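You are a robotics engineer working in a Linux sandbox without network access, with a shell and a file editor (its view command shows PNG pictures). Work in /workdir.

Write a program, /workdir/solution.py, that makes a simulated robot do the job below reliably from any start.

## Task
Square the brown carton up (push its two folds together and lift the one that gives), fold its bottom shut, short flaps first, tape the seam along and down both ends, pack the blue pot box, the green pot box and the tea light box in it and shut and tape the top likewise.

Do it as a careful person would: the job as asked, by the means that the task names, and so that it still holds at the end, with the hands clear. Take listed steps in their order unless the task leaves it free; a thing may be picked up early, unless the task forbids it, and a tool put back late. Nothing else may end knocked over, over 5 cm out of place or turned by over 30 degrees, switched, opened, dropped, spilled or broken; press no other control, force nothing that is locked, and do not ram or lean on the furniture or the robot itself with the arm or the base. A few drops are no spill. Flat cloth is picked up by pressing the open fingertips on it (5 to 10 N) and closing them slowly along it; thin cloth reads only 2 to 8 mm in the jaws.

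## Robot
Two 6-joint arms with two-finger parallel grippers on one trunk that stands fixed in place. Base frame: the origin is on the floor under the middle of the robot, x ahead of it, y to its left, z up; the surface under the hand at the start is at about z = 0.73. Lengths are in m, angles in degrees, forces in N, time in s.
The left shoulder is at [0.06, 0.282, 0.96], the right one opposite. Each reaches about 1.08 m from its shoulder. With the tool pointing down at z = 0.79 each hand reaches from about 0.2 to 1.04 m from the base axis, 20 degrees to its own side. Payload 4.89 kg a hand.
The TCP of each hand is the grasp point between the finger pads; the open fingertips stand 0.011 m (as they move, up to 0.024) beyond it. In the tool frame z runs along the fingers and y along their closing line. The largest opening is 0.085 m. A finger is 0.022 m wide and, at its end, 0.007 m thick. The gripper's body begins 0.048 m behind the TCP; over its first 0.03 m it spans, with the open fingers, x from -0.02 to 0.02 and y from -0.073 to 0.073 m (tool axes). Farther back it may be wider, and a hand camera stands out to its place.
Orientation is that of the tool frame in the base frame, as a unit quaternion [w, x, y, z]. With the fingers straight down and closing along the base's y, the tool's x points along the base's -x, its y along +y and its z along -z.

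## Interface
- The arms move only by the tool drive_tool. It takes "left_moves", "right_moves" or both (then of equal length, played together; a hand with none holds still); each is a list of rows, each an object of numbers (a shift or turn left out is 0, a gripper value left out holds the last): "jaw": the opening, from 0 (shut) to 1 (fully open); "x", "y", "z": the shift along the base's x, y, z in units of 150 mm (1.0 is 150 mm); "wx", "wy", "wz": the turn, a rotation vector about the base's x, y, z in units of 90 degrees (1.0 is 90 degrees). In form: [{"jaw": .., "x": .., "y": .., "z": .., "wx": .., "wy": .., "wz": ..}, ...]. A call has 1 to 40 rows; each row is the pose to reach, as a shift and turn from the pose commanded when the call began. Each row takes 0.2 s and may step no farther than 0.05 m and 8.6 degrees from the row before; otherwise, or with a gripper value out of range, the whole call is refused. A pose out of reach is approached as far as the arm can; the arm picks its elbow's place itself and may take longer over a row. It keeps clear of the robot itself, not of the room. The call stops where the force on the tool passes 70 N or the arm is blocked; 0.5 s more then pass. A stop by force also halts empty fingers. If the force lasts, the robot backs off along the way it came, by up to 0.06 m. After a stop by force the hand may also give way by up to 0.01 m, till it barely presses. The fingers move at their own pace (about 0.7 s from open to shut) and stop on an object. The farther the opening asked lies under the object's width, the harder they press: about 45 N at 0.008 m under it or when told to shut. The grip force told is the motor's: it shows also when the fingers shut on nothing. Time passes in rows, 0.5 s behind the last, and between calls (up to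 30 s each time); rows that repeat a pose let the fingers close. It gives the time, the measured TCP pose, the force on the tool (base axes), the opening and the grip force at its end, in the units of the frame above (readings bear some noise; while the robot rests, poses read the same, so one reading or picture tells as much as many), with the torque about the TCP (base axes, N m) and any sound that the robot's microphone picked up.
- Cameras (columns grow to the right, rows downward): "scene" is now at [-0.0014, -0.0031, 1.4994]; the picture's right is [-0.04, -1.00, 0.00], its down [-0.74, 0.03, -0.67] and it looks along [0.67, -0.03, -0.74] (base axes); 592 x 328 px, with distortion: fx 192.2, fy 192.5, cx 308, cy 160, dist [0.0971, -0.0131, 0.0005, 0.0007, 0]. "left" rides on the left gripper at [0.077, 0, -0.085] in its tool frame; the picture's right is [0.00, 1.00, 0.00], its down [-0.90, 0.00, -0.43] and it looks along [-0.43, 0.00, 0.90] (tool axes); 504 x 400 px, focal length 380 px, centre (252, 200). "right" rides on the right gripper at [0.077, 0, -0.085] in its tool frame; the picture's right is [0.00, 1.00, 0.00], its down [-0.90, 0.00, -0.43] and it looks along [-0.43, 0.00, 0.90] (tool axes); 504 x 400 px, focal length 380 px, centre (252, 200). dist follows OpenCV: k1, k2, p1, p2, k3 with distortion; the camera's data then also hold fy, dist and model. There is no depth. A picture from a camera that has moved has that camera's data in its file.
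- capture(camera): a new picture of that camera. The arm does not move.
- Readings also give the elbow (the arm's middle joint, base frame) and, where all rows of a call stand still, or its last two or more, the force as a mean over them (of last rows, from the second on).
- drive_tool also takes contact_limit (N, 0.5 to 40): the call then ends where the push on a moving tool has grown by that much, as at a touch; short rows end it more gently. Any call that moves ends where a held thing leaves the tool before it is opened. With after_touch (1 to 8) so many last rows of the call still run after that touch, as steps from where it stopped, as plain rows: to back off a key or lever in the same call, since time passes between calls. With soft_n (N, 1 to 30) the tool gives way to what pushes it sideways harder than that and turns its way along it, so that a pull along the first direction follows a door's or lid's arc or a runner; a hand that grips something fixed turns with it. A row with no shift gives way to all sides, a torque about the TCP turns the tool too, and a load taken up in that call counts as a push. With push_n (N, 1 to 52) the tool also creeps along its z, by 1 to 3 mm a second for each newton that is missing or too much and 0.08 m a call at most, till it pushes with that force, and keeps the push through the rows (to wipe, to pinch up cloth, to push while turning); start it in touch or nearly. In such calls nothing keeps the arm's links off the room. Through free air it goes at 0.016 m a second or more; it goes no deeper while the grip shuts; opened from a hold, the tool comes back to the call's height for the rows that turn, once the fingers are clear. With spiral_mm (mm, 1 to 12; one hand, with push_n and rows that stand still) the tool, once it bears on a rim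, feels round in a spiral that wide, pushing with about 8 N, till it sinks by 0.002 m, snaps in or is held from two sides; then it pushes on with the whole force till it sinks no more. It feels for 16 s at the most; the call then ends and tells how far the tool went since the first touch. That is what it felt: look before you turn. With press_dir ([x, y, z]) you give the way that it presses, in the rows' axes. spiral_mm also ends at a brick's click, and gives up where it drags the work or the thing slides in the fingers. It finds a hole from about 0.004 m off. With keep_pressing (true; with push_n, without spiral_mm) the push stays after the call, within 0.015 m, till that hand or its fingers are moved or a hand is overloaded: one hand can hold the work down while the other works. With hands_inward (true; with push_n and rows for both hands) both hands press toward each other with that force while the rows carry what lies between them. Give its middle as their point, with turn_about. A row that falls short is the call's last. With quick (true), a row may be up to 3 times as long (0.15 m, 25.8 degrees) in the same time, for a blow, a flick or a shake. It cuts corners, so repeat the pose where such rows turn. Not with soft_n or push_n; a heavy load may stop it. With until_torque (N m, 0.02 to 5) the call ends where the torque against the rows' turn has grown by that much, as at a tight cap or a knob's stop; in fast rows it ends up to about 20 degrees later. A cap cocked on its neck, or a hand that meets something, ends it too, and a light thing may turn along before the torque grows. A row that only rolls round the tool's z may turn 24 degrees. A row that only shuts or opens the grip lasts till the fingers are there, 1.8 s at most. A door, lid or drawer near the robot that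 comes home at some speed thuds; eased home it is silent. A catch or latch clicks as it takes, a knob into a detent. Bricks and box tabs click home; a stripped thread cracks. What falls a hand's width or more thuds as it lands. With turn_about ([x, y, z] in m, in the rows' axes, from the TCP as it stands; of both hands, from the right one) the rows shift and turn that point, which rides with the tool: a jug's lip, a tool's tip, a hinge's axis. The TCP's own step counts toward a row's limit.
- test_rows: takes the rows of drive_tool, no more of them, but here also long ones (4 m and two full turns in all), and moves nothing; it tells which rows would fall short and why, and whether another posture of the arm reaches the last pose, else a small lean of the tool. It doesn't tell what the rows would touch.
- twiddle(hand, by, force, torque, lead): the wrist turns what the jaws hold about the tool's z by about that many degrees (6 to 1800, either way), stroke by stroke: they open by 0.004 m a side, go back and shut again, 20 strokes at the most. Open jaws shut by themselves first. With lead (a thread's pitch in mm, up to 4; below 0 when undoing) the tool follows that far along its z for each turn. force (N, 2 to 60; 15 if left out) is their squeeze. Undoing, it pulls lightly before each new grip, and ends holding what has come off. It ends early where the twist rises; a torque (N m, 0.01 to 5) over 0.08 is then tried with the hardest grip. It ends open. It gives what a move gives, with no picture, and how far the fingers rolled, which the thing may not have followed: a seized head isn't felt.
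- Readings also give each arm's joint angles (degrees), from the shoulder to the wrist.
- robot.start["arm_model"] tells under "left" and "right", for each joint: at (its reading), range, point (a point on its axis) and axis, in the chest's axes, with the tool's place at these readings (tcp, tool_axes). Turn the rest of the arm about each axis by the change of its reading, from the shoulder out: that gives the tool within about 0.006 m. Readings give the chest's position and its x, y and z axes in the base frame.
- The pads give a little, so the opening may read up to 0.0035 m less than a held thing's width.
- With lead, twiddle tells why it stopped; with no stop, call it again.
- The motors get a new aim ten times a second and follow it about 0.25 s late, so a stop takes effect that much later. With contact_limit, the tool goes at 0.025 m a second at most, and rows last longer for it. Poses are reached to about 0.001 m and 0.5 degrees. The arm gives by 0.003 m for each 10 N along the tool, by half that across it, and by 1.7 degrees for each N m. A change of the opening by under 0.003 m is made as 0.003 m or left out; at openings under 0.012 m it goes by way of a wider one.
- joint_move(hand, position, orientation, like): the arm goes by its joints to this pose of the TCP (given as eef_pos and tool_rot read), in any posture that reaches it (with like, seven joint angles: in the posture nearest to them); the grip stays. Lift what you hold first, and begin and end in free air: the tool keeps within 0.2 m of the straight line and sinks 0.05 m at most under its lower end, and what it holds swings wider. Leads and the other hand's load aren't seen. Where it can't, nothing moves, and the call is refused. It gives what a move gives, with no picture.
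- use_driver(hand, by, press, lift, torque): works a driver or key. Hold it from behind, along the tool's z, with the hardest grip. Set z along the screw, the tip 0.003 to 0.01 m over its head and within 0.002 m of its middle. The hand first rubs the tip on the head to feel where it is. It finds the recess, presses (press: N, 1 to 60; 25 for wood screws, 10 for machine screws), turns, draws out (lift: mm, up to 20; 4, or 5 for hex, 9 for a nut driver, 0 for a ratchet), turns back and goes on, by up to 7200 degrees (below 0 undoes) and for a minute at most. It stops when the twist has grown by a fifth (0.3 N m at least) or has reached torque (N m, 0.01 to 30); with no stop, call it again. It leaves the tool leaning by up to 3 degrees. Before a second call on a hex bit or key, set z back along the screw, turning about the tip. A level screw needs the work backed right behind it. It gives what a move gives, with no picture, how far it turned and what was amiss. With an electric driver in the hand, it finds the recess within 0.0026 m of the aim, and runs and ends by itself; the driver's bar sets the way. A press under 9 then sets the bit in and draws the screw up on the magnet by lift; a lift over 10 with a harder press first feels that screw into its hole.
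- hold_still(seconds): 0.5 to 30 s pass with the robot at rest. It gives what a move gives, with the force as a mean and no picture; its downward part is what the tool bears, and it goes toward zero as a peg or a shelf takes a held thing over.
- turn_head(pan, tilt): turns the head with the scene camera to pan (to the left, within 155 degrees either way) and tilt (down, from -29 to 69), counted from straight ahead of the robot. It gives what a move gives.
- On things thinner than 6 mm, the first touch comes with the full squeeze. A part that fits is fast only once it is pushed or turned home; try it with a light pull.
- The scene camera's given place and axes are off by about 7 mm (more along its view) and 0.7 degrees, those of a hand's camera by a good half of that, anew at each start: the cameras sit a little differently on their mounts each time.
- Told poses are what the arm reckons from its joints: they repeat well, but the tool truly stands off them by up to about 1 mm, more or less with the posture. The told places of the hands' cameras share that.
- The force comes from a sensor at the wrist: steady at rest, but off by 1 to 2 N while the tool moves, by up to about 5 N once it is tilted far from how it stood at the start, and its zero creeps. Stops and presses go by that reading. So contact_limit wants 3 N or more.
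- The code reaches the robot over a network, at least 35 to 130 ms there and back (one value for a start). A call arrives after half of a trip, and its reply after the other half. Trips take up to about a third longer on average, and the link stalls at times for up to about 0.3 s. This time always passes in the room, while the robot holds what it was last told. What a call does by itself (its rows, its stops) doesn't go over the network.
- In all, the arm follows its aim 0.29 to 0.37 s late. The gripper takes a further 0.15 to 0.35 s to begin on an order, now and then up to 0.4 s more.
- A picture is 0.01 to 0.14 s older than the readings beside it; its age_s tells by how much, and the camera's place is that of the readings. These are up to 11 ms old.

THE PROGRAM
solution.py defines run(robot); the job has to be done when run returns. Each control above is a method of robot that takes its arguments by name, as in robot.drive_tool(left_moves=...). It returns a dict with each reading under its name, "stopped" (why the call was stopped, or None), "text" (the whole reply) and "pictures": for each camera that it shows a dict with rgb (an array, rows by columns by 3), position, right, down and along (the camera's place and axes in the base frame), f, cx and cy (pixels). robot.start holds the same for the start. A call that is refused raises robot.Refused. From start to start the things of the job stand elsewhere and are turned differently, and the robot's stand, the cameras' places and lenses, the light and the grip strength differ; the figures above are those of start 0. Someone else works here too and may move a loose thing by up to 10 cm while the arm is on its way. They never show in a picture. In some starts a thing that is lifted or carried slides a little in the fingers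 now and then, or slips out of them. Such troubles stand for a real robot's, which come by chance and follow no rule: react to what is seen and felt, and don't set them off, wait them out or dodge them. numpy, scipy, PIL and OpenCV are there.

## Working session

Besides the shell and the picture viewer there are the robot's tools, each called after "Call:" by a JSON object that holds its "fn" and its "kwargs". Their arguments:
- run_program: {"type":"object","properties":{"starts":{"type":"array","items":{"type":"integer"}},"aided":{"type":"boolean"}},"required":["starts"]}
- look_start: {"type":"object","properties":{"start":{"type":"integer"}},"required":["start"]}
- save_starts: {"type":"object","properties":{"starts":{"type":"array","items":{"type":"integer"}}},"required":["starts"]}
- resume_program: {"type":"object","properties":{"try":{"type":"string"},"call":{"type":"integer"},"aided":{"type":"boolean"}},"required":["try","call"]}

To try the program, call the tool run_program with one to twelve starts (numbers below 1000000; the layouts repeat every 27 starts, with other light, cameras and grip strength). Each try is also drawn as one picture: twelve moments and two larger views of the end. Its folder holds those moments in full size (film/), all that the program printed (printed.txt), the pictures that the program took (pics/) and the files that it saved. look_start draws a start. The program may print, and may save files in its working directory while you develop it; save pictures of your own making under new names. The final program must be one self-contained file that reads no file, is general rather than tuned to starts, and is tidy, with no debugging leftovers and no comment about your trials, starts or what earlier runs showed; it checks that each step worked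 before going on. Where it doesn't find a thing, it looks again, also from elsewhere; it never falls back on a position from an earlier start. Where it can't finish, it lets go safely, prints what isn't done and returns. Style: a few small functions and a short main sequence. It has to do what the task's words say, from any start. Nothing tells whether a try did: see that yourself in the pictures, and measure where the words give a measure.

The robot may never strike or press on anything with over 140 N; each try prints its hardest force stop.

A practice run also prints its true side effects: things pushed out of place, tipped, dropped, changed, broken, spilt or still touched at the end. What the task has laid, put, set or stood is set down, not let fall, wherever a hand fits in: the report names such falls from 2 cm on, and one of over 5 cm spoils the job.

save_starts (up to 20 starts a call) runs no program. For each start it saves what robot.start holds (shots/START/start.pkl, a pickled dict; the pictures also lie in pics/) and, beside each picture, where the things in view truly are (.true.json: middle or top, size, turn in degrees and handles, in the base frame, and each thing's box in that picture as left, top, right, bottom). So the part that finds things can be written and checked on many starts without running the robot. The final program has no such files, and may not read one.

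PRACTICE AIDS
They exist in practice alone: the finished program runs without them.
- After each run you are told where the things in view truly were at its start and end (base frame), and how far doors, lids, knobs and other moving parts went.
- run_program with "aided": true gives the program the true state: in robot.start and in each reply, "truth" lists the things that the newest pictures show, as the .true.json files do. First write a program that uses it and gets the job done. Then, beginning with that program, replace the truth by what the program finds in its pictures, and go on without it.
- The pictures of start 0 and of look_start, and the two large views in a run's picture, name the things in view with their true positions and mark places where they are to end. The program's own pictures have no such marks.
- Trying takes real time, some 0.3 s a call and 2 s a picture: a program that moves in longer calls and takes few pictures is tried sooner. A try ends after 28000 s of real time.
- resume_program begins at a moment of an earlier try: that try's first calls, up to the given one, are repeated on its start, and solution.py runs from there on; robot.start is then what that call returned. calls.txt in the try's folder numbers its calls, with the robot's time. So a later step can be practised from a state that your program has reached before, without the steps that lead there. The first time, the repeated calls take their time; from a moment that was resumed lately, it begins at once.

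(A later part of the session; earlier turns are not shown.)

View /workdir/tmp/m.png

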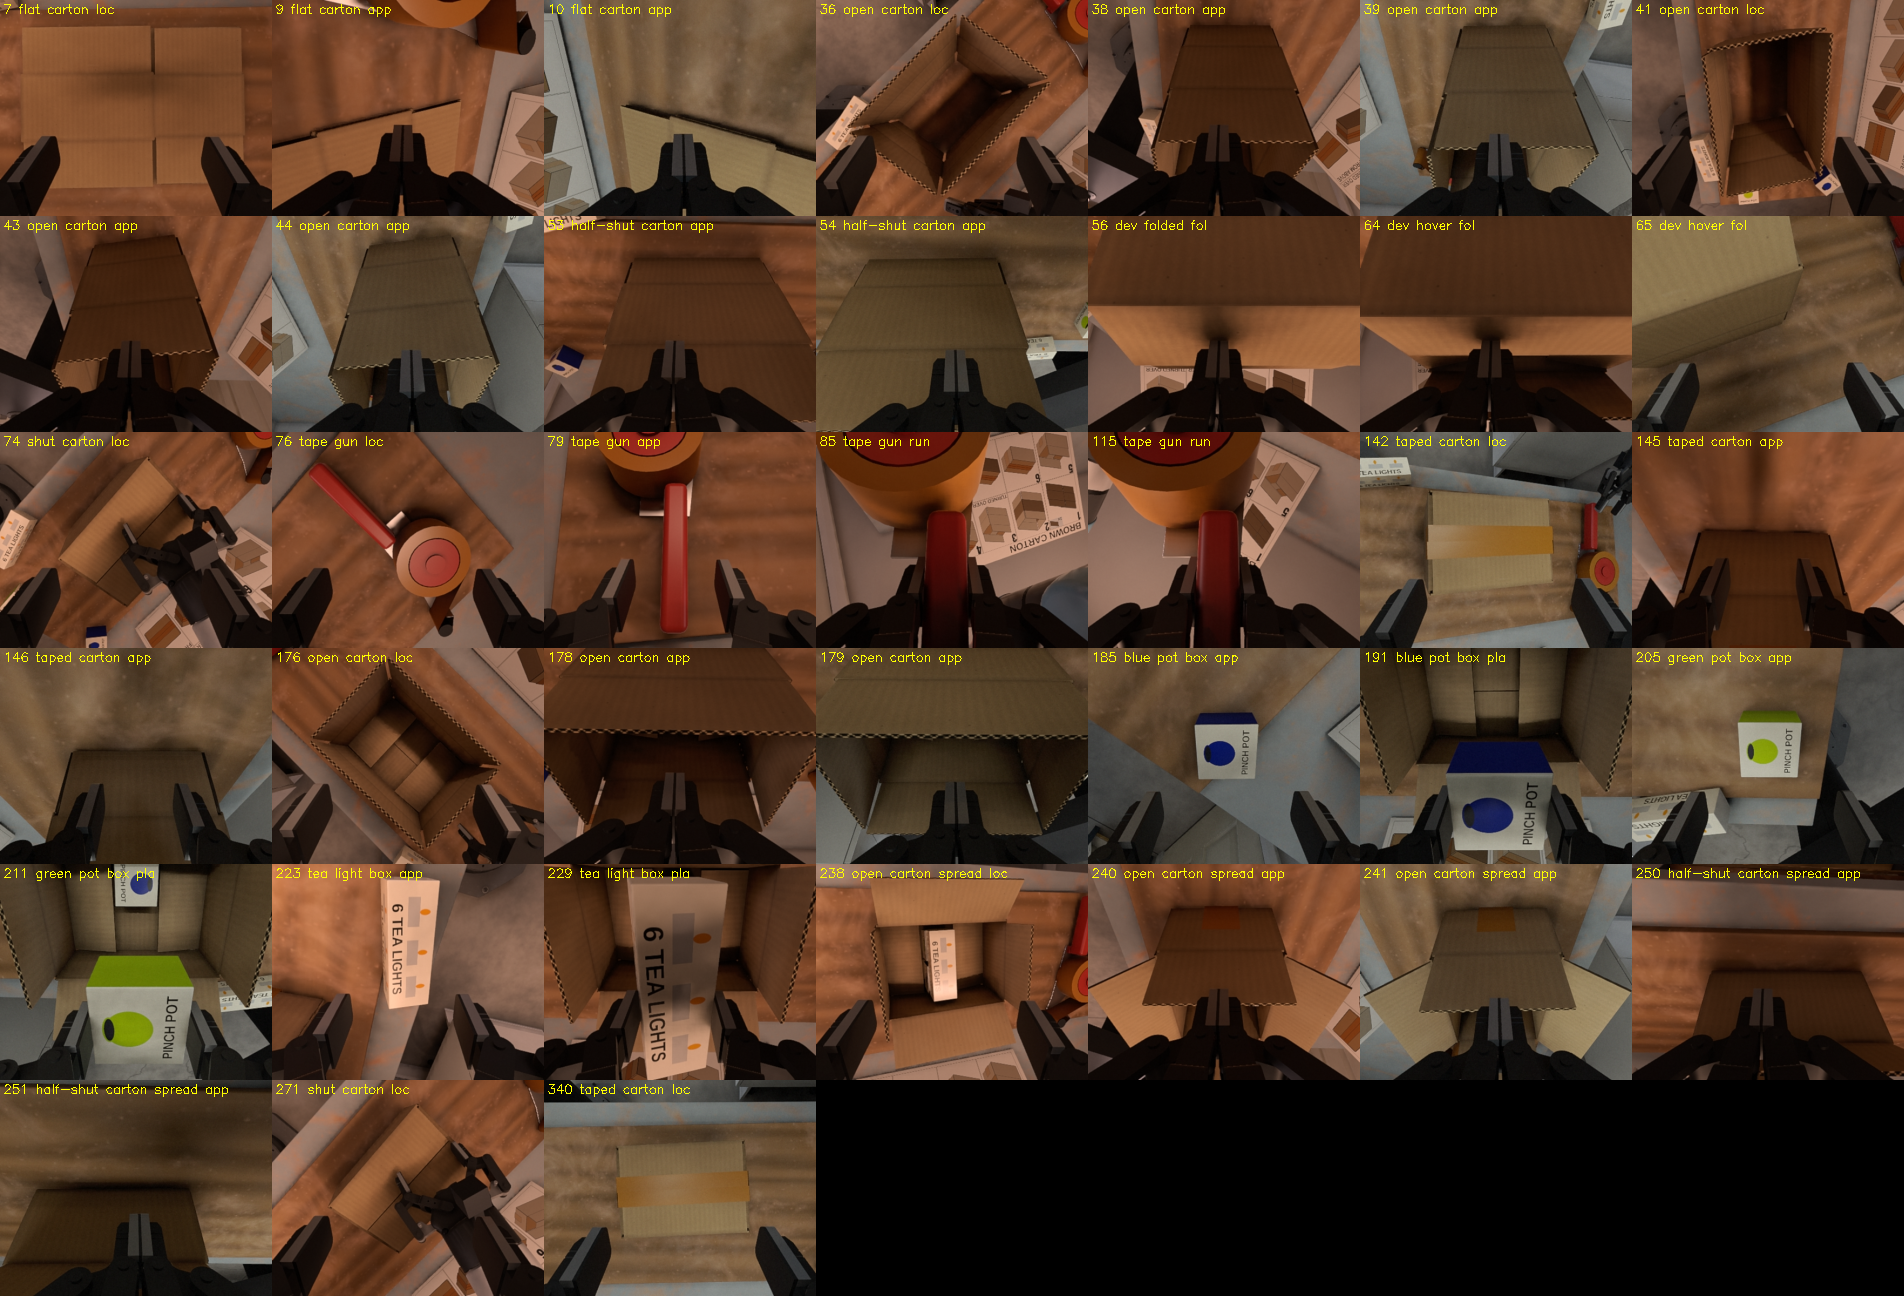

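```bash
cd /workdir; wc -l src/*; cat build.sh
```

```text
  228 src/a_core.py
  132 src/b_poses.py
  284 src/c_plan.py
   66 src/d_truth.py
  329 src/e_steps.py
  150 src/z_dev.py
 1189 total
# build.sh truth | dev | final
cd /workdir/src
case $1 in
truth) cat a_core.py b_poses.py c_plan.py d_truth.py e_steps.py z_dev.py;;
dev) cat a_core.py b_poses.py c_plan.py d_vision.py e_steps.py z_dev.py;;
final) cat a_core.py b_poses.py c_plan.py d_vision.py e_steps.py;;
esac > ../solution.py
python3 -m py_compile ../solution.py && wc -l ../solution.py
```

```bash
cd /workdir; cat src/a_core.py
```

```text
import itertools
import re

import cv2
import numpy as np
from scipy.spatial.transform import Rotation

X, Y, Z = np.eye(3)
HANDS = ('left', 'right')
SIDE = {'left': 1, 'right': -1}
JOINT_RANGE = np.array([[-170, 170], [-38, 112], [2, 159], [-66, 273], [-170, 170], [-175, 175]])  # without folding onto itself
inv = np.linalg.inv
norm = np.linalg.norm


class Trouble(Exception):
    """A step did not work."""


class Slipped(Trouble):
    """The hand lost what it held."""


# ---------------------------------------------------------------- geometry

def unit(v):
    return np.asarray(v, float) / norm(v)


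def cross(a, b):
    return np.array([a[1] * b[2] - a[2] * b[1], a[2] * b[0] - a[0] * b[2], a[0] * b[1] - a[1] * b[0]])


def heading(deg):
    return np.array([np.cos(np.radians(deg)), np.sin(np.radians(deg)), 0.0])


def azimuth(v):
    return np.degrees(np.arctan2(v[1], v[0]))


def wrap(deg, period=360):
    return (deg + period / 2) % period - period / 2


def sind(deg):
    return np.sin(np.radians(deg))


def cosd(deg):
    return np.cos(np.radians(deg))


def pose(p=(0, 0, 0), R=np.eye(3)):
    T = np.eye(4)
    T[:3, :3], T[:3, 3] = R, p
    return T


def shift(x=0.0, y=0.0, z=0.0):
    return pose((x, y, z))


def turn(axis, deg):
    return pose(R=cv2.Rodrigues(unit(axis) * np.radians(deg))[0])


def pointing(z, x):
    """Orientation with its z along z and its x as near to x as can be."""
    z = unit(z)
    x = unit(x - z * (z @ x))
    return pose(R=np.array([x, cross(z, x), z]).T)


def apply(T, p):
    return np.asarray(p, float) @ T[:3, :3].T + T[:3, 3]


def rotvec(A, B):
    """The turn from A to B about base axes, in degrees."""
    return np.degrees(Rotation.from_matrix(B[:3, :3] @ A[:3, :3].T).as_rotvec())


def between(A, B, t):
    R = Rotation.from_rotvec(np.radians(rotvec(A, B)) * t).as_matrix() @ A[:3, :3]
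    return pose(A[:3, 3] * (1 - t) + B[:3, 3] * t, R)


def apart(A, B):
    return norm(A[:3, 3] - B[:3, 3])


# ---------------------------------------------------------------- arm model

def shoulder(hand):
    return np.array([0.06, 0.42 * SIDE[hand], 0.96])


def arm_points(hand, q):
    """Tool pose, the arm's joints from shoulder to wrist, and the elbow's axis at joint angles q."""
    s = SIDE[hand]
    out, side = heading(-s * q[0]), s * heading(90 - s * q[0])
    elbow = shoulder(hand) + 0.425 * (sind(q[1]) * out + cosd(q[1]) * Z)
    wrist1 = elbow + 0.392 * (sind(q[1] + q[2]) * out + cosd(q[1] + q[2]) * Z)
    pitch = q[1] + q[2] - q[3]
    axis = cosd(pitch) * out - sind(pitch) * Z
    wrist2 = wrist1 - 0.1333 * side
    wrist3 = wrist2 + 0.1 * axis
    z = -sind(q[4]) * (sind(pitch) * out + cosd(pitch) * Z) - cosd(q[4]) * side
    T = pose(wrist3 + 0.242 * z) @ pointing(z, -axis) @ turn(Z, -s * q[5])
    return T, (shoulder(hand), elbow, wrist1, wrist2, wrist3), side


def joints(hand, T):
    """Joint angles for a tool pose in the arm's usual posture; out of reach, the elbow comes out straight."""
    s, z = SIDE[hand], T[:3, 2]
    d = T[:3, 3] - 0.242 * z - shoulder(hand)
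    pan = azimuth(d) + s * np.degrees(np.arcsin(min(1, 0.1333 / norm(d[:2]))))
    out, left = heading(pan), heading(pan + 90)
    axis = unit(cross(z, left))
    far, high = (d - 0.1 * axis) @ out, (d - 0.1 * axis)[2]
    c = np.clip((far ** 2 + high ** 2 - 0.425 ** 2 - 0.392 ** 2) / (2 * 0.425 * 0.392), -1, 1)
    elbow = np.degrees(np.arccos(c))
    lift = np.degrees(np.arctan2(far, high) - np.arctan2(0.392 * sind(elbow), 0.425 + 0.392 * c))
    pitch = np.degrees(np.arctan2(-axis[2], axis @ out))
    swing = np.degrees(np.arctan2(z @ cross(left, axis), -s * z @ left))
    roll = -s * np.degrees(np.arctan2(T[:3, 0] @ cross(axis, z), -T[:3, 0] @ axis))
    return np.array([-s * pan, lift, elbow, wrap(lift + elbow - pitch - 103) + 103, swing, roll])


def angles(poses):
    return {h: joints(h, T) for h, T in poses.items()}


# ---------------------------------------------------------------- moving

class Arms:
    """Both arms. A dict of hand: tool pose (4 x 4, base frame) is one station; a path is a list of stations."""

    def __init__(self, robot):
        self.robot, self.last = robot, robot.start
        self.aim = {h: self.measured(h) for h in HANDS}
        self.sounds = []

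    def measured(self, hand):
        w, x, y, z = self.last[hand + '_tool_rot']
        return pose(self.last[hand + '_eef_pos'], Rotation.from_quat([x, y, z, w]).as_matrix())

    def force(self, hand):
        return np.array(self.last[hand + '_force'])

    def width(self, hand):
        return self.last[hand + '_grip_width']

    def grip(self, hand):
        return self.last[hand + '_grip_force']

    def _row(self, hand, T, opening):
        step = np.r_[(T[:3, 3] - self.aim[hand][:3, 3]) / 0.15, rotvec(self.aim[hand], T) / 90]
        row = dict(zip(('x', 'y', 'z', 'wx', 'wy', 'wz'), map(float, step)))
        return row if opening is None else dict(row, jaw=float(min(1, opening / 0.085)))

    def _spaced(self, path, step, deg):
        """The path, from the present aim on, cut into rows that are short enough."""
        rows, at = [], self.aim
        for to in path:
            n = max(max(apart(at[h], T) / step, norm(rotvec(at[h], T)) / deg) for h, T in to.items())
            n = max(1, int(np.ceil(n - 1e-6)))
            rows += [{h: between(at[h], T, (i + 1) / n) for h, T in to.items()} for i in range(n)]
            at = to
        return rows

    def slide(self, path, opening=None, step=0.015, deg=7.5, limit=None, holding=False):
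        """Go through the stations on straight lines; tells why it stopped, if it did."""
        rows = self._spaced(path, step, deg)
        openings = opening if isinstance(opening, dict) else dict.fromkeys(HANDS, opening)
        options = {'contact_limit': limit} if limit else {}
        while rows:
            now = list(itertools.takewhile(lambda row: all(norm(rotvec(self.aim[h], row[h])) < 160 for h in row), rows[:40]))
            self.last = self.robot.drive_tool(**{h + '_moves': [self._row(h, row[h], openings.get(h)) for row in now]
                                                 for h in now[0]}, **options)
            self.sounds += [line for line in self.last['text'].splitlines() if 'heard' in line]
            stop = self.last['stopped'] or ('out of reach' in self.last['text'] and 'a pose is out of reach')
            if not stop:
                self.aim.update(now[-1])
                rows = rows[len(now):]
                continue
            self.aim = {h: self.measured(h) for h in HANDS}
            at_row = re.search(r'row (\d+)', stop)
            if 'left the tool' not in stop or not at_row:
                return stop
            if holding:
                raise Slipped('it slipped out of the fingers')
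            rows = self._spaced(rows[int(at_row.group(1)) - 1:], 0.049, 8.5)
        return None

    def glide(self, path, *args, **options):
        stop = self.slide(path, *args, **options)
        if stop:
            raise Trouble(stop)

    def swing(self, stations, **options):
        """Go by the joints from the first set of joint angles through the others."""
        path, ts = [], np.linspace(0, 1, 41)
        for a, b in zip(stations, stations[1:]):
            def at(t):
                return {h: arm_points(h, a[h] + (b[h] - a[h]) * t)[0] for h in b}
            fine = [at(t) for t in ts]
            rows = np.cumsum([0] + [max(max(apart(p[h], q[h]) / 0.035, norm(rotvec(p[h], q[h])) / 8) for h in b) + 1e-6
                                    for p, q in zip(fine, fine[1:])])
            path += [at(t) for t in np.interp(np.linspace(0, rows[-1], int(rows[-1]) + 2)[1:], rows, ts)]
        return self.slide(path, step=0.049, deg=8.5, **options)

    def wait(self, hands, rows=2, opening=None, **options):
        self.glide([{h: self.aim[h] for h in hands}] * rows, opening, **options)

    def feel(self, station, values, along, newtons, **options):
        """Step through station(value) until the hands are pushed back, each along its direction, that much harder.

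        It gives the value for just that push."""
        self.glide([station(values[0])] * 3, **options)
        free, push = {h: self.force(h) for h in along}, 0.0
        for before, value in zip(values, values[1:]):
            self.glide([station(value)] * 3, **options)
            less, push = push, np.mean([(self.force(h) - free[h]) @ way for h, way in along.items()])
            if push > newtons:
                return np.interp(newtons, [less, push], [before, value])
        raise Trouble('nothing was felt where something should be')
```

```bash
cd /workdir; cat src/b_poses.py; cat src/c_plan.py
```

```text
# ---------------------------------------------------------------- the things, and where the hands go on them
# A carton frame has its origin in the middle of the upper face, x along the seam towards the left hand's end, z up.

LENGTH, WIDTH, WALL, FLAP, CARD = 0.2, 0.14, 0.101, 0.07, 0.0035
UPRIGHT, UPENDED = 0.1072, 0.1755  # height of the upper face, with the lower flaps shut and open
FLOOR = 0.004                      # height of the floor inside, between the short flaps
FOLD_STOP = 135                    # how far the folds of the flat carton open
BOXES = {'blue pot box': (0.054, 0.054, 0.042), 'green pot box': (0.054, 0.054, 0.042),
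         'tea light box': (0.12, 0.042, 0.036)}
CAMERA = pose((0.077, 0, -0.085)) @ pointing((-0.43, 0, 0.9), X)
GUN_AXIS = 0.029                   # the gun's frame lies on the board, x from handle to roller
ROLLER = np.array([0.139, -0.049, GUN_AXIS])
DOWN_THE_END = 0.047               # the tape goes about half way down the end walls


def raised(poses, z):
    return {h: shift(z=z) @ T for h, T in poses.items()}


class Opening:
    """The hands on the two folds of the carton: gives is 1 if the left fold gives, -1 if the right one does."""

    def __init__(self, gives, tilt):
        self.gives, self.tilt = gives, tilt
        self.lower = dict.fromkeys(HANDS, 0.0)  # how much lower each hand goes to just touch the board

    def lying(self, flat, angle, up=0.0):
        """Frame on the diagonal of the carton, which is opened by angle and rests on its lower crease."""
        lifted = np.interp(angle, [0, 15, 50, 180], [0, 0, 25, 90])
        return (flat @ shift(-0.03 * self.gives, 0, 0.0065 + up) @ turn(Y, self.gives * (lifted - angle / 2))
                @ shift(0.03 * self.gives * cosd(angle / 2), 0, 0.17 * sind(angle / 2)))

    def standing(self, spot, up=0.0):
        """Frame on the diagonal of the carton, which stands on its top flaps."""
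        return spot @ turn(Z, 48 * self.gives) @ shift(z=FLAP + WALL / 2 + up) @ turn(X, 90)

    def hands(self, diagonal, angle, squeeze=0.0):
        half = 0.17 * cosd(angle / 2) + CARD * sind(angle / 2) - squeeze
        high = 0.03 * self.gives * sind(angle / 2)
        deep, lean = np.interp(angle, [110, 128], [0, 0.008]), np.interp(angle, [20, 60], [0, 12])
        return {h: diagonal @ shift(s * half, 0, s * high - deep - self.lower[h]) @ turn(Y, s * lean) @ turn(X, -self.tilt)
                @ pointing(-Z, s * X) @ shift(x=0.011, z=-0.024) for h, s in SIDE.items()}


def hinge(carton, hand, long):
    """Frame on the hinge of that hand's flap, x outward."""
    if long:
        return carton @ turn(Z, 90 * SIDE[hand]) @ shift(WIDTH / 2, 0, -CARD)
    return carton @ turn(Z, 90 - 90 * SIDE[hand]) @ shift(LENGTH / 2, 0, -0.0077)


def on_flap(at, angle, lean, radius, gap=0.0, inner=False, spread=False, yaw=0, camera=1):
    """Fingertips on a flap that is folded inward by angle."""
    R = turn(Z, yaw) @ turn(Y, lean) @ pointing(-Z, camera * X)
    normal = np.array([cosd(angle), 0, sind(angle)]) * (-1 if inner else 1)
    off = (0 if inner else CARD) + gap + abs(normal @ R[:3, :2]) @ [0.011, 0.0495 if spread else 0.007]
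    tip = radius * np.array([-sind(angle), 0, cosd(angle)]) + normal * off
    return at @ pose(tip) @ R @ shift(z=-0.011 if spread else -0.024)


def on_short_flaps(carton, angle, gap=0.0):
    lean = np.interp(angle, [100, 150], [20, 0])
    return {h: on_flap(hinge(carton, h, False), angle, lean, 0.045, gap) for h in HANDS}


def in_long_flaps(carton, angle, gap=0.0):
    return {h: on_flap(hinge(carton, h, True), angle, 20, 0.042, gap, inner=True) for h in HANDS}


def on_long_flaps(carton, angle, out=0.0, down=0.0):
    """The hands push against each other, beside the middle, which leaves room for the right hand to hold the seam."""
    radius, lean = np.interp(angle, [-50, -25, 10], [0.05, 0.048, 0.044]), np.interp(angle, [10, 80], [20, 40])
    gap = max(0, 0.025 * sind(-angle - 20)) - down
    return {h: on_flap(hinge(carton @ shift(-0.03), h, True) @ shift(x=out), angle, lean, radius, gap) for h in HANDS}


def only(hand, station):
    return {hand: station[hand]}


def on_second_flap(carton, angle, yaw, gap=0.0, radius=None, along=0.05):
    radius = radius or np.interp(angle, [0, 60], [0.04, 0.045])
    at = hinge(carton, 'right', True) @ shift(y=along)
    return {'right': on_flap(at, angle, 40, radius, gap, spread=True, yaw=-yaw, camera=-1)}


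def on_seam(carton, along, yaw, gap=0.0):
    """The open right hand, one finger on each long flap."""
    return on_second_flap(carton, 90, yaw, gap, 0.077, along)


def on_ends(axis, tilt, squeeze=0.0):
    """Half-open fingertips on the two end walls."""
    return {h: axis @ turn(X, tilt) @ shift(x=s * (LENGTH / 2 + CARD - squeeze)) @ turn(Y, s * 25)
            @ pointing(-Z, s * X) @ shift(x=0.011, z=-0.02) for h, s in SIDE.items()}


def box_grip(name):
    """The tool in a box's frame: from above, across its width, the camera towards its x."""
    length, width, height = BOXES[name]
    return shift(-min(0.012, (length - width) / 2), 0, height + 0.004) @ pointing(-Z, X)


def box_turns(name):
    return [turn(Z, yaw) for yaw in range(0, 360, 90 if BOXES[name][0] == BOXES[name][1] else 180)]


def box_slots(carton, name):
    """Frames for a box in the carton. They are stacked across its middle, where the short flaps swing past."""
    floor = carton @ shift(z=FLOOR - UPRIGHT)
    if name == 'tea light box':
        return [floor @ shift(z=BOXES['blue pot box'][2]) @ turn(Z, yaw) for yaw in (90, -90)]
    side = 1 if name == 'blue pot box' else -1
    return [floor @ shift(y=-0.032 * side) @ turn(Z, 90 * side)]


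def gun_grip(lean, up):
    return shift(-0.065, -0.018, GUN_AXIS + up) @ pointing((sind(lean), 0, -cosd(lean)), np.array([cosd(lean), 0, sind(lean)]))


GUN_TAKEN, GUN_HELD = gun_grip(43, 0.003), gun_grip(45, 0.0025)  # lifted, the gun may sag until it lies on the palm


def rolling(carton, along, up, pitch, grip=GUN_HELD):
    """The left hand, with the gun's roller at that place and its handle pitched up from behind."""
    return {'left': carton @ shift(along, 0, up) @ turn(Y, pitch) @ turn(X, -90) @ pose(-ROLLER) @ grip}


def viewing(point, along, distance, up):
    return pose(point - unit(along) * distance) @ pointing(along, up) @ inv(CAMERA)


# ---------------------------------------------------------------- room to move

GUN_BALLS = np.array([[-0.14, -0.018, 0, 0.018], [-0.1, -0.018, 0, 0.018], [0.032, 0.01, 0, 0.058],
                      [0.09, -0.03, 0, 0.032], [0.132, -0.043, 0, 0.028]])
GUN_LOAD = {'left': np.c_[apply(inv(GUN_HELD), GUN_BALLS[:, :3] + GUN_AXIS * Z), GUN_BALLS[:, 3]]}
BOARD, FLAT = (0.84, 0.33), (0.34, 0.241)
WORK_AREA, SPREAD = (0.3, 0.25), (0.21, 0.26)
ENOUGH, HEADROOM = 0.025, 1.27
CHANCE = np.random.default_rng(0)


class Bench:
    """Where the things are. Their frames lie on the board; the board's x points to the left hand's end."""

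    def __init__(self, board, leaflet):
        self.board, self.leaflet = board, leaflet
        self.gun, self.boxes, self.carton, self.carton_size = None, {}, None, None
        self.loads = {}    # hand: what it carries, as balls in its tool frame
        self.busy = set()  # hands that hold or carry something

    def put_carton(self, frame, size):
        self.carton, self.carton_size = frame.copy(), size
        self.carton[2, 3] = self.board[2, 3]

    def gun_parts(self):
        parts = [(-0.09, -0.018, (0.13, 0.024, 0.046)), (0.034, 0.01, (0.11, 0.11, 0.058)), (0.09, -0.035, (0.128, 0.056, 0.058))]
        return [] if self.gun is None else [(self.gun @ shift(x, y), size) for x, y, size in parts]

    def from_gun(self, areas):
        return min(gap_between(*part, *area) for part in self.gun_parts() for area in areas)

    def loose(self):
        """Frame and size of the gun's parts and the boxes, as far as they lie about."""
        return self.gun_parts() + [(T, BOXES[name]) for name, T in self.boxes.items()]

    def blocks(self, everything):
        """Things to keep clear of, each as the inverse of its frame and its half size."""
        things = [(self.board @ shift(z=-1.005), (3, 3, 1)), (self.leaflet @ turn(X, 26.8) @ shift(0, -0.03, -0.15), (0.42, 0.09, 0.3))]
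        if everything:
            things += self.loose() + ([] if self.carton is None else [(self.carton, self.carton_size)])
        return [(inv(T @ shift(z=size[2] / 2)), np.array(size) / 2) for T, size in things]


def arm_balls(hand, q, load, fingers):
    """The arm as balls (x, y, z, radius), from the shoulder out; the first 18 end at the wrist, the first 30 at the hand."""
    T, (base, elbow, wrist1, wrist2, wrist3), side = arm_points(hand, q)
    rods = [(base - 0.15 * side, elbow - 0.15 * side, 0.06), (elbow - 0.17 * side, elbow, 0.075), (elbow, wrist1, 0.055),
            (wrist1 + 0.02 * side, wrist2, 0.042), (1.25 * wrist2 - 0.25 * wrist3, wrist3, 0.042)]
    tool = [((0, 0, -0.267), (0, 0, -0.11), 0.042), ((0, -0.045, -0.066), (0, 0.045, -0.066), 0.02),
            ((0, 0, -0.09), (0.07, 0, -0.09), 0.027)]
    if fingers:
        tool += [((0, s * 0.05, -0.04), (0, s * 0.038, 0.008), 0.013) for s in (-1, 1)]
    ends = np.array([(*a, r, *b, r) for a, b, r in rods] + [(*apply(T, a), r, *apply(T, b), r) for a, b, r in tool])
    t = np.linspace(0, 1, 6)[:, None, None]
    balls = (ends[:, :4] * (1 - t) + ends[:, 4:] * t).transpose(1, 0, 2).reshape(-1, 4)
    return balls if load is None else np.vstack([balls, np.c_[apply(T, load[:, :3]), load[:, 3]]])


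def from_trunk(x, y, z, radius):
    """The trunk is a beam with a shoulder at each end; over its middle there is more room."""
    return (np.maximum(x - np.where((z > 1) & (abs(y) < 0.2), 0, 0.07), abs(y) - 0.52) - radius).min()


def margins(qs, blocks, loads, fingers=False, resting=()):
    """Distances of the arms to the ends of their reach, to the trunk, to the headroom, to the blocks and to each other."""
    found, arms = [], list(resting)
    for hand, q in qs.items():
        balls = arm_balls(hand, q, loads.get(hand), fingers)
        arms.append(balls)
        found += [0.817 * (1 - cosd(q[2] / 2)) - 0.004, 0.006 * (q[:, None] - JOINT_RANGE).dot([[1, 0], [0, -1]]).min(),
                  0.004 * (82 - abs(abs(q[4]) - 90)), from_trunk(*balls[18:].T), HEADROOM - balls[-6:, 2].max()]
        found += [(norm(np.maximum(abs(apply(T, balls[:, :3])) - half, 0), axis=1) - balls[:, 3]).min() for T, half in blocks]
    for a, b in itertools.combinations(arms, 2):
        gaps = norm(a[:, None, :3] - b[:, :3], axis=2) - a[:, None, 3] - b[:, 3]
        found += [part.min() for part in (gaps[:30], gaps[30:], gaps[:, :30], gaps[:, 30:])]
    return np.array(found)


def least_room(bench, stations, loads={}, needed=0.0):
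    """The room at the tightest of the stations; it gives up as soon as that is under what is needed."""
    blocks, least = bench.blocks(False), ENOUGH
    for station in stations:
        least = min(least, *margins(angles(station), blocks, loads))
        if least <= needed:
            break
    return least


def route(bench, start, goal):
    """Joint angles to go through: directly, or over the things, or by a detour that is searched at random."""
    blocks = bench.blocks(True)
    resting = [arm_balls(h, q, bench.loads.get(h), True) for h, q in start.items() if h not in goal]
    first, last = (np.array([qs[h] for h in goal]) for qs in (start, goal))

    def room_at(q):
        return margins(dict(zip(goal, q)), blocks, bench.loads, True, resting)

    def clear(*way):
        between_them = [a + (b - a) * t for a, b in zip(way, way[1:]) for t in np.linspace(0, 1, int(abs(a - b).max() / 2.5) + 3)[1:]]
        return all((room_at(q) > needed).all() for q in CHANCE.permutation(between_them))

    def lifted(q, z):
        return np.array([joints(h, shift(z=z) @ arm_points(h, one)[0]) for h, one in zip(goal, q)])

    def shortened(way):
        skip = next((i for i in range(len(way) - 1, 1, -1) if clear(way[0], way[i])), 1)
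        return way if len(way) < 3 else way[:1] + shortened(way[skip:])

    def taut(way):
        for i in list(range(1, len(way) - 1)) * 12:
            q = way[i] + ((way[i - 1] + way[i + 1]) / 2 - way[i]) * CHANCE.random(first.shape) ** 2
            way[i] = q if clear(way[i - 1], q, way[i + 1]) else way[i]
        return way

    most = np.minimum(room_at(first), room_at(last)) - 0.003
    wanted = np.r_[np.full(len(most) - 4, ENOUGH), np.full(4, 0.04)]
    needed, trees = np.minimum(most, wanted), ([[first]], [[last]])
    for z in (0, 0.05, 0.1, 0.16):
        way = [first, lifted(first, z), lifted(last, z), last]
        if clear(*way):
            return [dict(zip(goal, q)) for q in shortened(way)]
    for attempt in range(4000):
        needed = np.minimum(most, wanted * (1 - attempt / 6000))
        q = first + (last - first) * CHANCE.random() + CHANCE.normal(0, min(30, attempt / 4), first.shape)
        grown, other = trees[attempt % 2], trees[1 - attempt % 2]
        way = min(grown, key=lambda way: norm(way[-1] - q))
        q = way[-1] + (q - way[-1]) * min(1, 15 / (abs(q - way[-1]).max() + 1e-9))
        if clear(way[-1], q):
            grown.append(way + [q])
            rest = min(other, key=lambda way: norm(way[-1] - q))
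            if clear(q, rest[-1]):
                way = way + [q] + rest[::-1]
                return [dict(zip(goal, q)) for q in taut(shortened(way[::-1] if attempt % 2 else way))]
    raise Trouble('there is no free way for the arm')


def gap_between(A, size_a, B, size_b):
    """Distance of two rectangles on the board; below 0 where they overlap."""
    axes = np.vstack([A[:2, :2].T, B[:2, :2].T])
    reach = abs(axes @ A[:2, :2]) @ np.array(size_a[:2]) / 2 + abs(axes @ B[:2, :2]) @ np.array(size_b[:2]) / 2
    return (abs(axes @ (A[:2, 3] - B[:2, 3])) - reach).max()


def overhang(bench, T, size):
    on_board = inv(bench.board) @ T
    return max(0, *(abs(on_board[:2, 3]) + abs(on_board[:2, :2]) @ np.array(size[:2]) / 2 - np.array(BOARD) / 2))


# ---------------------------------------------------------------- choosing places and postures

def best(options, score):
    """The option with the highest score, and that score; of equals, the first."""
    scores = [score(option) for option in options]
    return options[int(np.argmax(scores))], max(scores)


def holding_yaw(bench, carton):
    """How the right hand is best turned while it holds the flaps for the tape."""
    def score(yaw):
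        first, second = on_seam(carton, 0.05, yaw), on_seam(carton, -0.045, yaw)
        taping = [{**rolling(carton, 0.124, -0.046, 145), **second}, {**rolling(carton, -0.15, -0.046, 70), **first},
                  {**rolling(carton, -0.04, 0.009, 70), **first}, {**rolling(carton, 0.085, 0.011, 120), **second},
                  {**rolling(carton, 0.16, 0.03, 130), **second}]
        shut = on_long_flaps(carton, 90)
        folding = [{**shut, **on_second_flap(carton, -20, yaw, 0.035)}, raised(first, 0.05), {**shut, **first}]
        least = least_room(bench, taping, GUN_LOAD)
        return least if least <= 0 else min(least, least_room(bench, folding))
    return best([20, 35, 50], score)


def tipping_tilt(bench, spot):
    """The hands' tilt from which the carton is best tipped by a quarter turn."""
    def score(tilt):
        return least_room(bench, (on_ends(spot @ shift(z=z), tilt + more, squeeze)
                                  for more in (0, 90, 10, 20, 30, 45) for z, squeeze in ((0.0735, -0.04), (0.125, 0))))
    return best([-45, -55, -35, -65], score)


def spot_room(bench, spot, opening, needed):
    """The room for the whole job with the carton standing there."""
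    low, high = spot @ shift(z=UPRIGHT), spot @ shift(z=UPENDED)
    stations = [in_long_flaps(low, -100), on_long_flaps(low, -50, 0.035), raised(in_long_flaps(low, 0, 0.016), 0.05),
                opening.hands(opening.standing(spot, 0.14), FOLD_STOP), opening.hands(opening.standing(spot), 50, -0.01)]
    for carton in (high, low):
        stations += [on_long_flaps(carton, 0, 0.035), on_long_flaps(carton, 90), on_short_flaps(carton, 120), on_short_flaps(carton, 150),
                     raised(on_short_flaps(carton, 0, 0.025), 0.05)]
    least = least_room(bench, stations, needed=needed)
    for choose, frame in ((holding_yaw, high), (holding_yaw, low), (tipping_tilt, spot)):
        if least > needed:
            least = min(least, choose(bench, frame)[1])
    return least


def opening_area(flat):
    """The flat carton, and the room for the leaning hands at its folds."""
    return [(flat, FLAT), (flat @ shift(y=0.04), (FLAT[0] + 0.11, 0.13))]


def hand_gap(name, box, carton):
    """Distance of the hand and its camera from the spread carton while it takes a box."""
    hand = box @ box_grip(name)
    return min(gap_between(hand, (0.05, 0.145), carton, SPREAD), gap_between(hand @ shift(0.03), (0.15, 0.085), carton, SPREAD))


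def box_gap(name, box, areas, spot):
    """How far a box keeps out of the areas, and of the way of the work at that spot."""
    gaps = [gap_between(box, BOXES[name], *area) for area in [*areas, (spot, WORK_AREA)]]
    return min(*gaps, max(hand_gap(name, box @ turned, spot) for turned in box_turns(name)) - 0.005)


def in_the_way(bench, areas, spot):
    return [name for name, box in bench.boxes.items() if box_gap(name, box, areas, spot) < 0]


def choose_spot(bench, opening):
    """Where on the board to work: with room for the arms, and with few boxes to set aside."""
    def cost(spot):
        return 0.002 * len(in_the_way(bench, [], spot)) + 0.2 * overhang(bench, spot, (LENGTH + 0.02, WIDTH + 0.02))
    spots = [bench.board @ shift(x, y) @ turn(Z, yaw) for yaw in (0, -8, 8, -16, -26, -32, -38, -45)
             for y in (0.04, 0.02, 0.06, 0, 0.08, -0.03, -0.055, -0.075) for x in np.arange(0.06, -0.34, -0.022)]
    chosen, top = None, -0.02
    for price, spot in sorted(zip(map(cost, spots), spots), key=lambda pair: pair[0]):
        needed = max(0, top + price)
        if needed < ENOUGH - 0.001 and bench.from_gun([(spot, WORK_AREA)]) > 0.01:
            room = spot_room(bench, spot, opening, needed)
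            if room > needed:
                chosen, top = spot, room - price
    if chosen is None:
        raise Trouble('no place on the board is within reach of both hands')
    return chosen


def choose_opening(bench, flat, gives):
    """The nearest place at which the flat carton can be opened, and how."""
    def score(option):
        place, opening = option
        stations = [opening.hands(opening.lying(place, angle, up), angle, squeeze)
                    for angle, up, squeeze in ((0, 0, -0.015), (0, 0.07, -0.015), (FOLD_STOP, 0.06, 0))]
        cost = 0.1 * apart(place, flat) + 0.01 * (apart(place, flat) > 0) + 0.0003 * (30 - opening.tilt)
        return min(least_room(bench, stations), ENOUGH + bench.from_gun(opening_area(place)[1:])) - cost
    steps = (0, -0.03, 0.03, -0.06, 0.06, -0.1, 0.1)
    return best([(pose(bench.board[:3, :3] @ [x, y, 0]) @ flat, Opening(gives, tilt))
                 for x in steps for y in steps for tilt in (30, 20)], score)[0]


def choose_grip(bench, name, places):
    """Hand, frame of the box to take it by, and place to bring it to, with most room for fingers and arm."""
    grip, here = box_grip(name), bench.boxes[name]

    def score(option):
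        hand, box, place = option
        beside = [gap_between(box @ grip, (0.022, BOXES[name][1] + 0.036), *thing) for thing in bench.loose() if thing[0] is not here]
        least = least_room(bench, [{hand: shift(z=z) @ T @ grip} for T, z in ((box, 0), (box, 0.1), (place, 0), (place, 0.18))])
        if bench.carton_size[2] > UPRIGHT:
            least = min(least, 0.005 + hand_gap(name, box, bench.carton))
        return min([least] + [0.012 + gap for gap in beside]) - 0.001 * norm(shoulder(hand) - box[:3, 3])
    return best([(hand, here @ turned, place) for hand in HANDS for turned in box_turns(name) for place in places], score)[0]


def choose_view(bench, hands, point, distance, skip=0, among=HANDS):
    """A pose from which a hand's camera looks down on the point, near to how the arm stands."""
    def cost(station):
        (hand, q), = angles(station).items()
        return abs(q - hands[hand]).max() / 100 + 2 * (1 + (station[hand] @ CAMERA)[2, 2]) - 200 * min(
            ENOUGH, *margins({hand: q}, blocks, {}, True, [arms[h] for h in hands if h != hand]))
    blocks, arms = bench.blocks(True), {h: arm_balls(h, q, bench.loads.get(h), True) for h, q in hands.items()}
    views = [{hand: viewing(point, slant * heading(a) - Z, distance, heading(b))} for hand in among if hand not in bench.busy
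             for slant, a in [(0, 0)] + [(0.4, a) for a in range(0, 360, 60)] for b in range(0, 360, 45)]
    return sorted(views, key=cost)[skip]


def free_places(bench, name, areas, spot):
    """Places on the board or on the table behind it where a box is in nobody's way, the best first."""
    size, here = BOXES[name], bench.boxes[name]
    others = areas + [(T, s) for T, s in bench.loose() if T is not here] + [(bench.leaflet, (0.46, 0.17))]
    places = [bench.board @ shift(x, y) @ turn(Z, yaw) for x in np.arange(-0.39, 0.4, 0.02)
              for y in np.linspace(-0.135, 0.135, 13) for yaw in (0, 90)]
    places = [T for T in places if overhang(bench, T, size) < 0.001]
    places += [bench.board @ shift(x, -0.205, -0.012) for x in np.arange(-0.35, 0.36, 0.02)]
    places = [T for T in places if norm(T[:2, 3]) < 0.88]
    gaps = [min(0.035, box_gap(name, T, others, spot)) for T in places]
    return [T for T, gap in sorted(zip(places, gaps), key=lambda pair: apart(pair[0], here) - 20 * pair[1]) if gap > 0.008]
```

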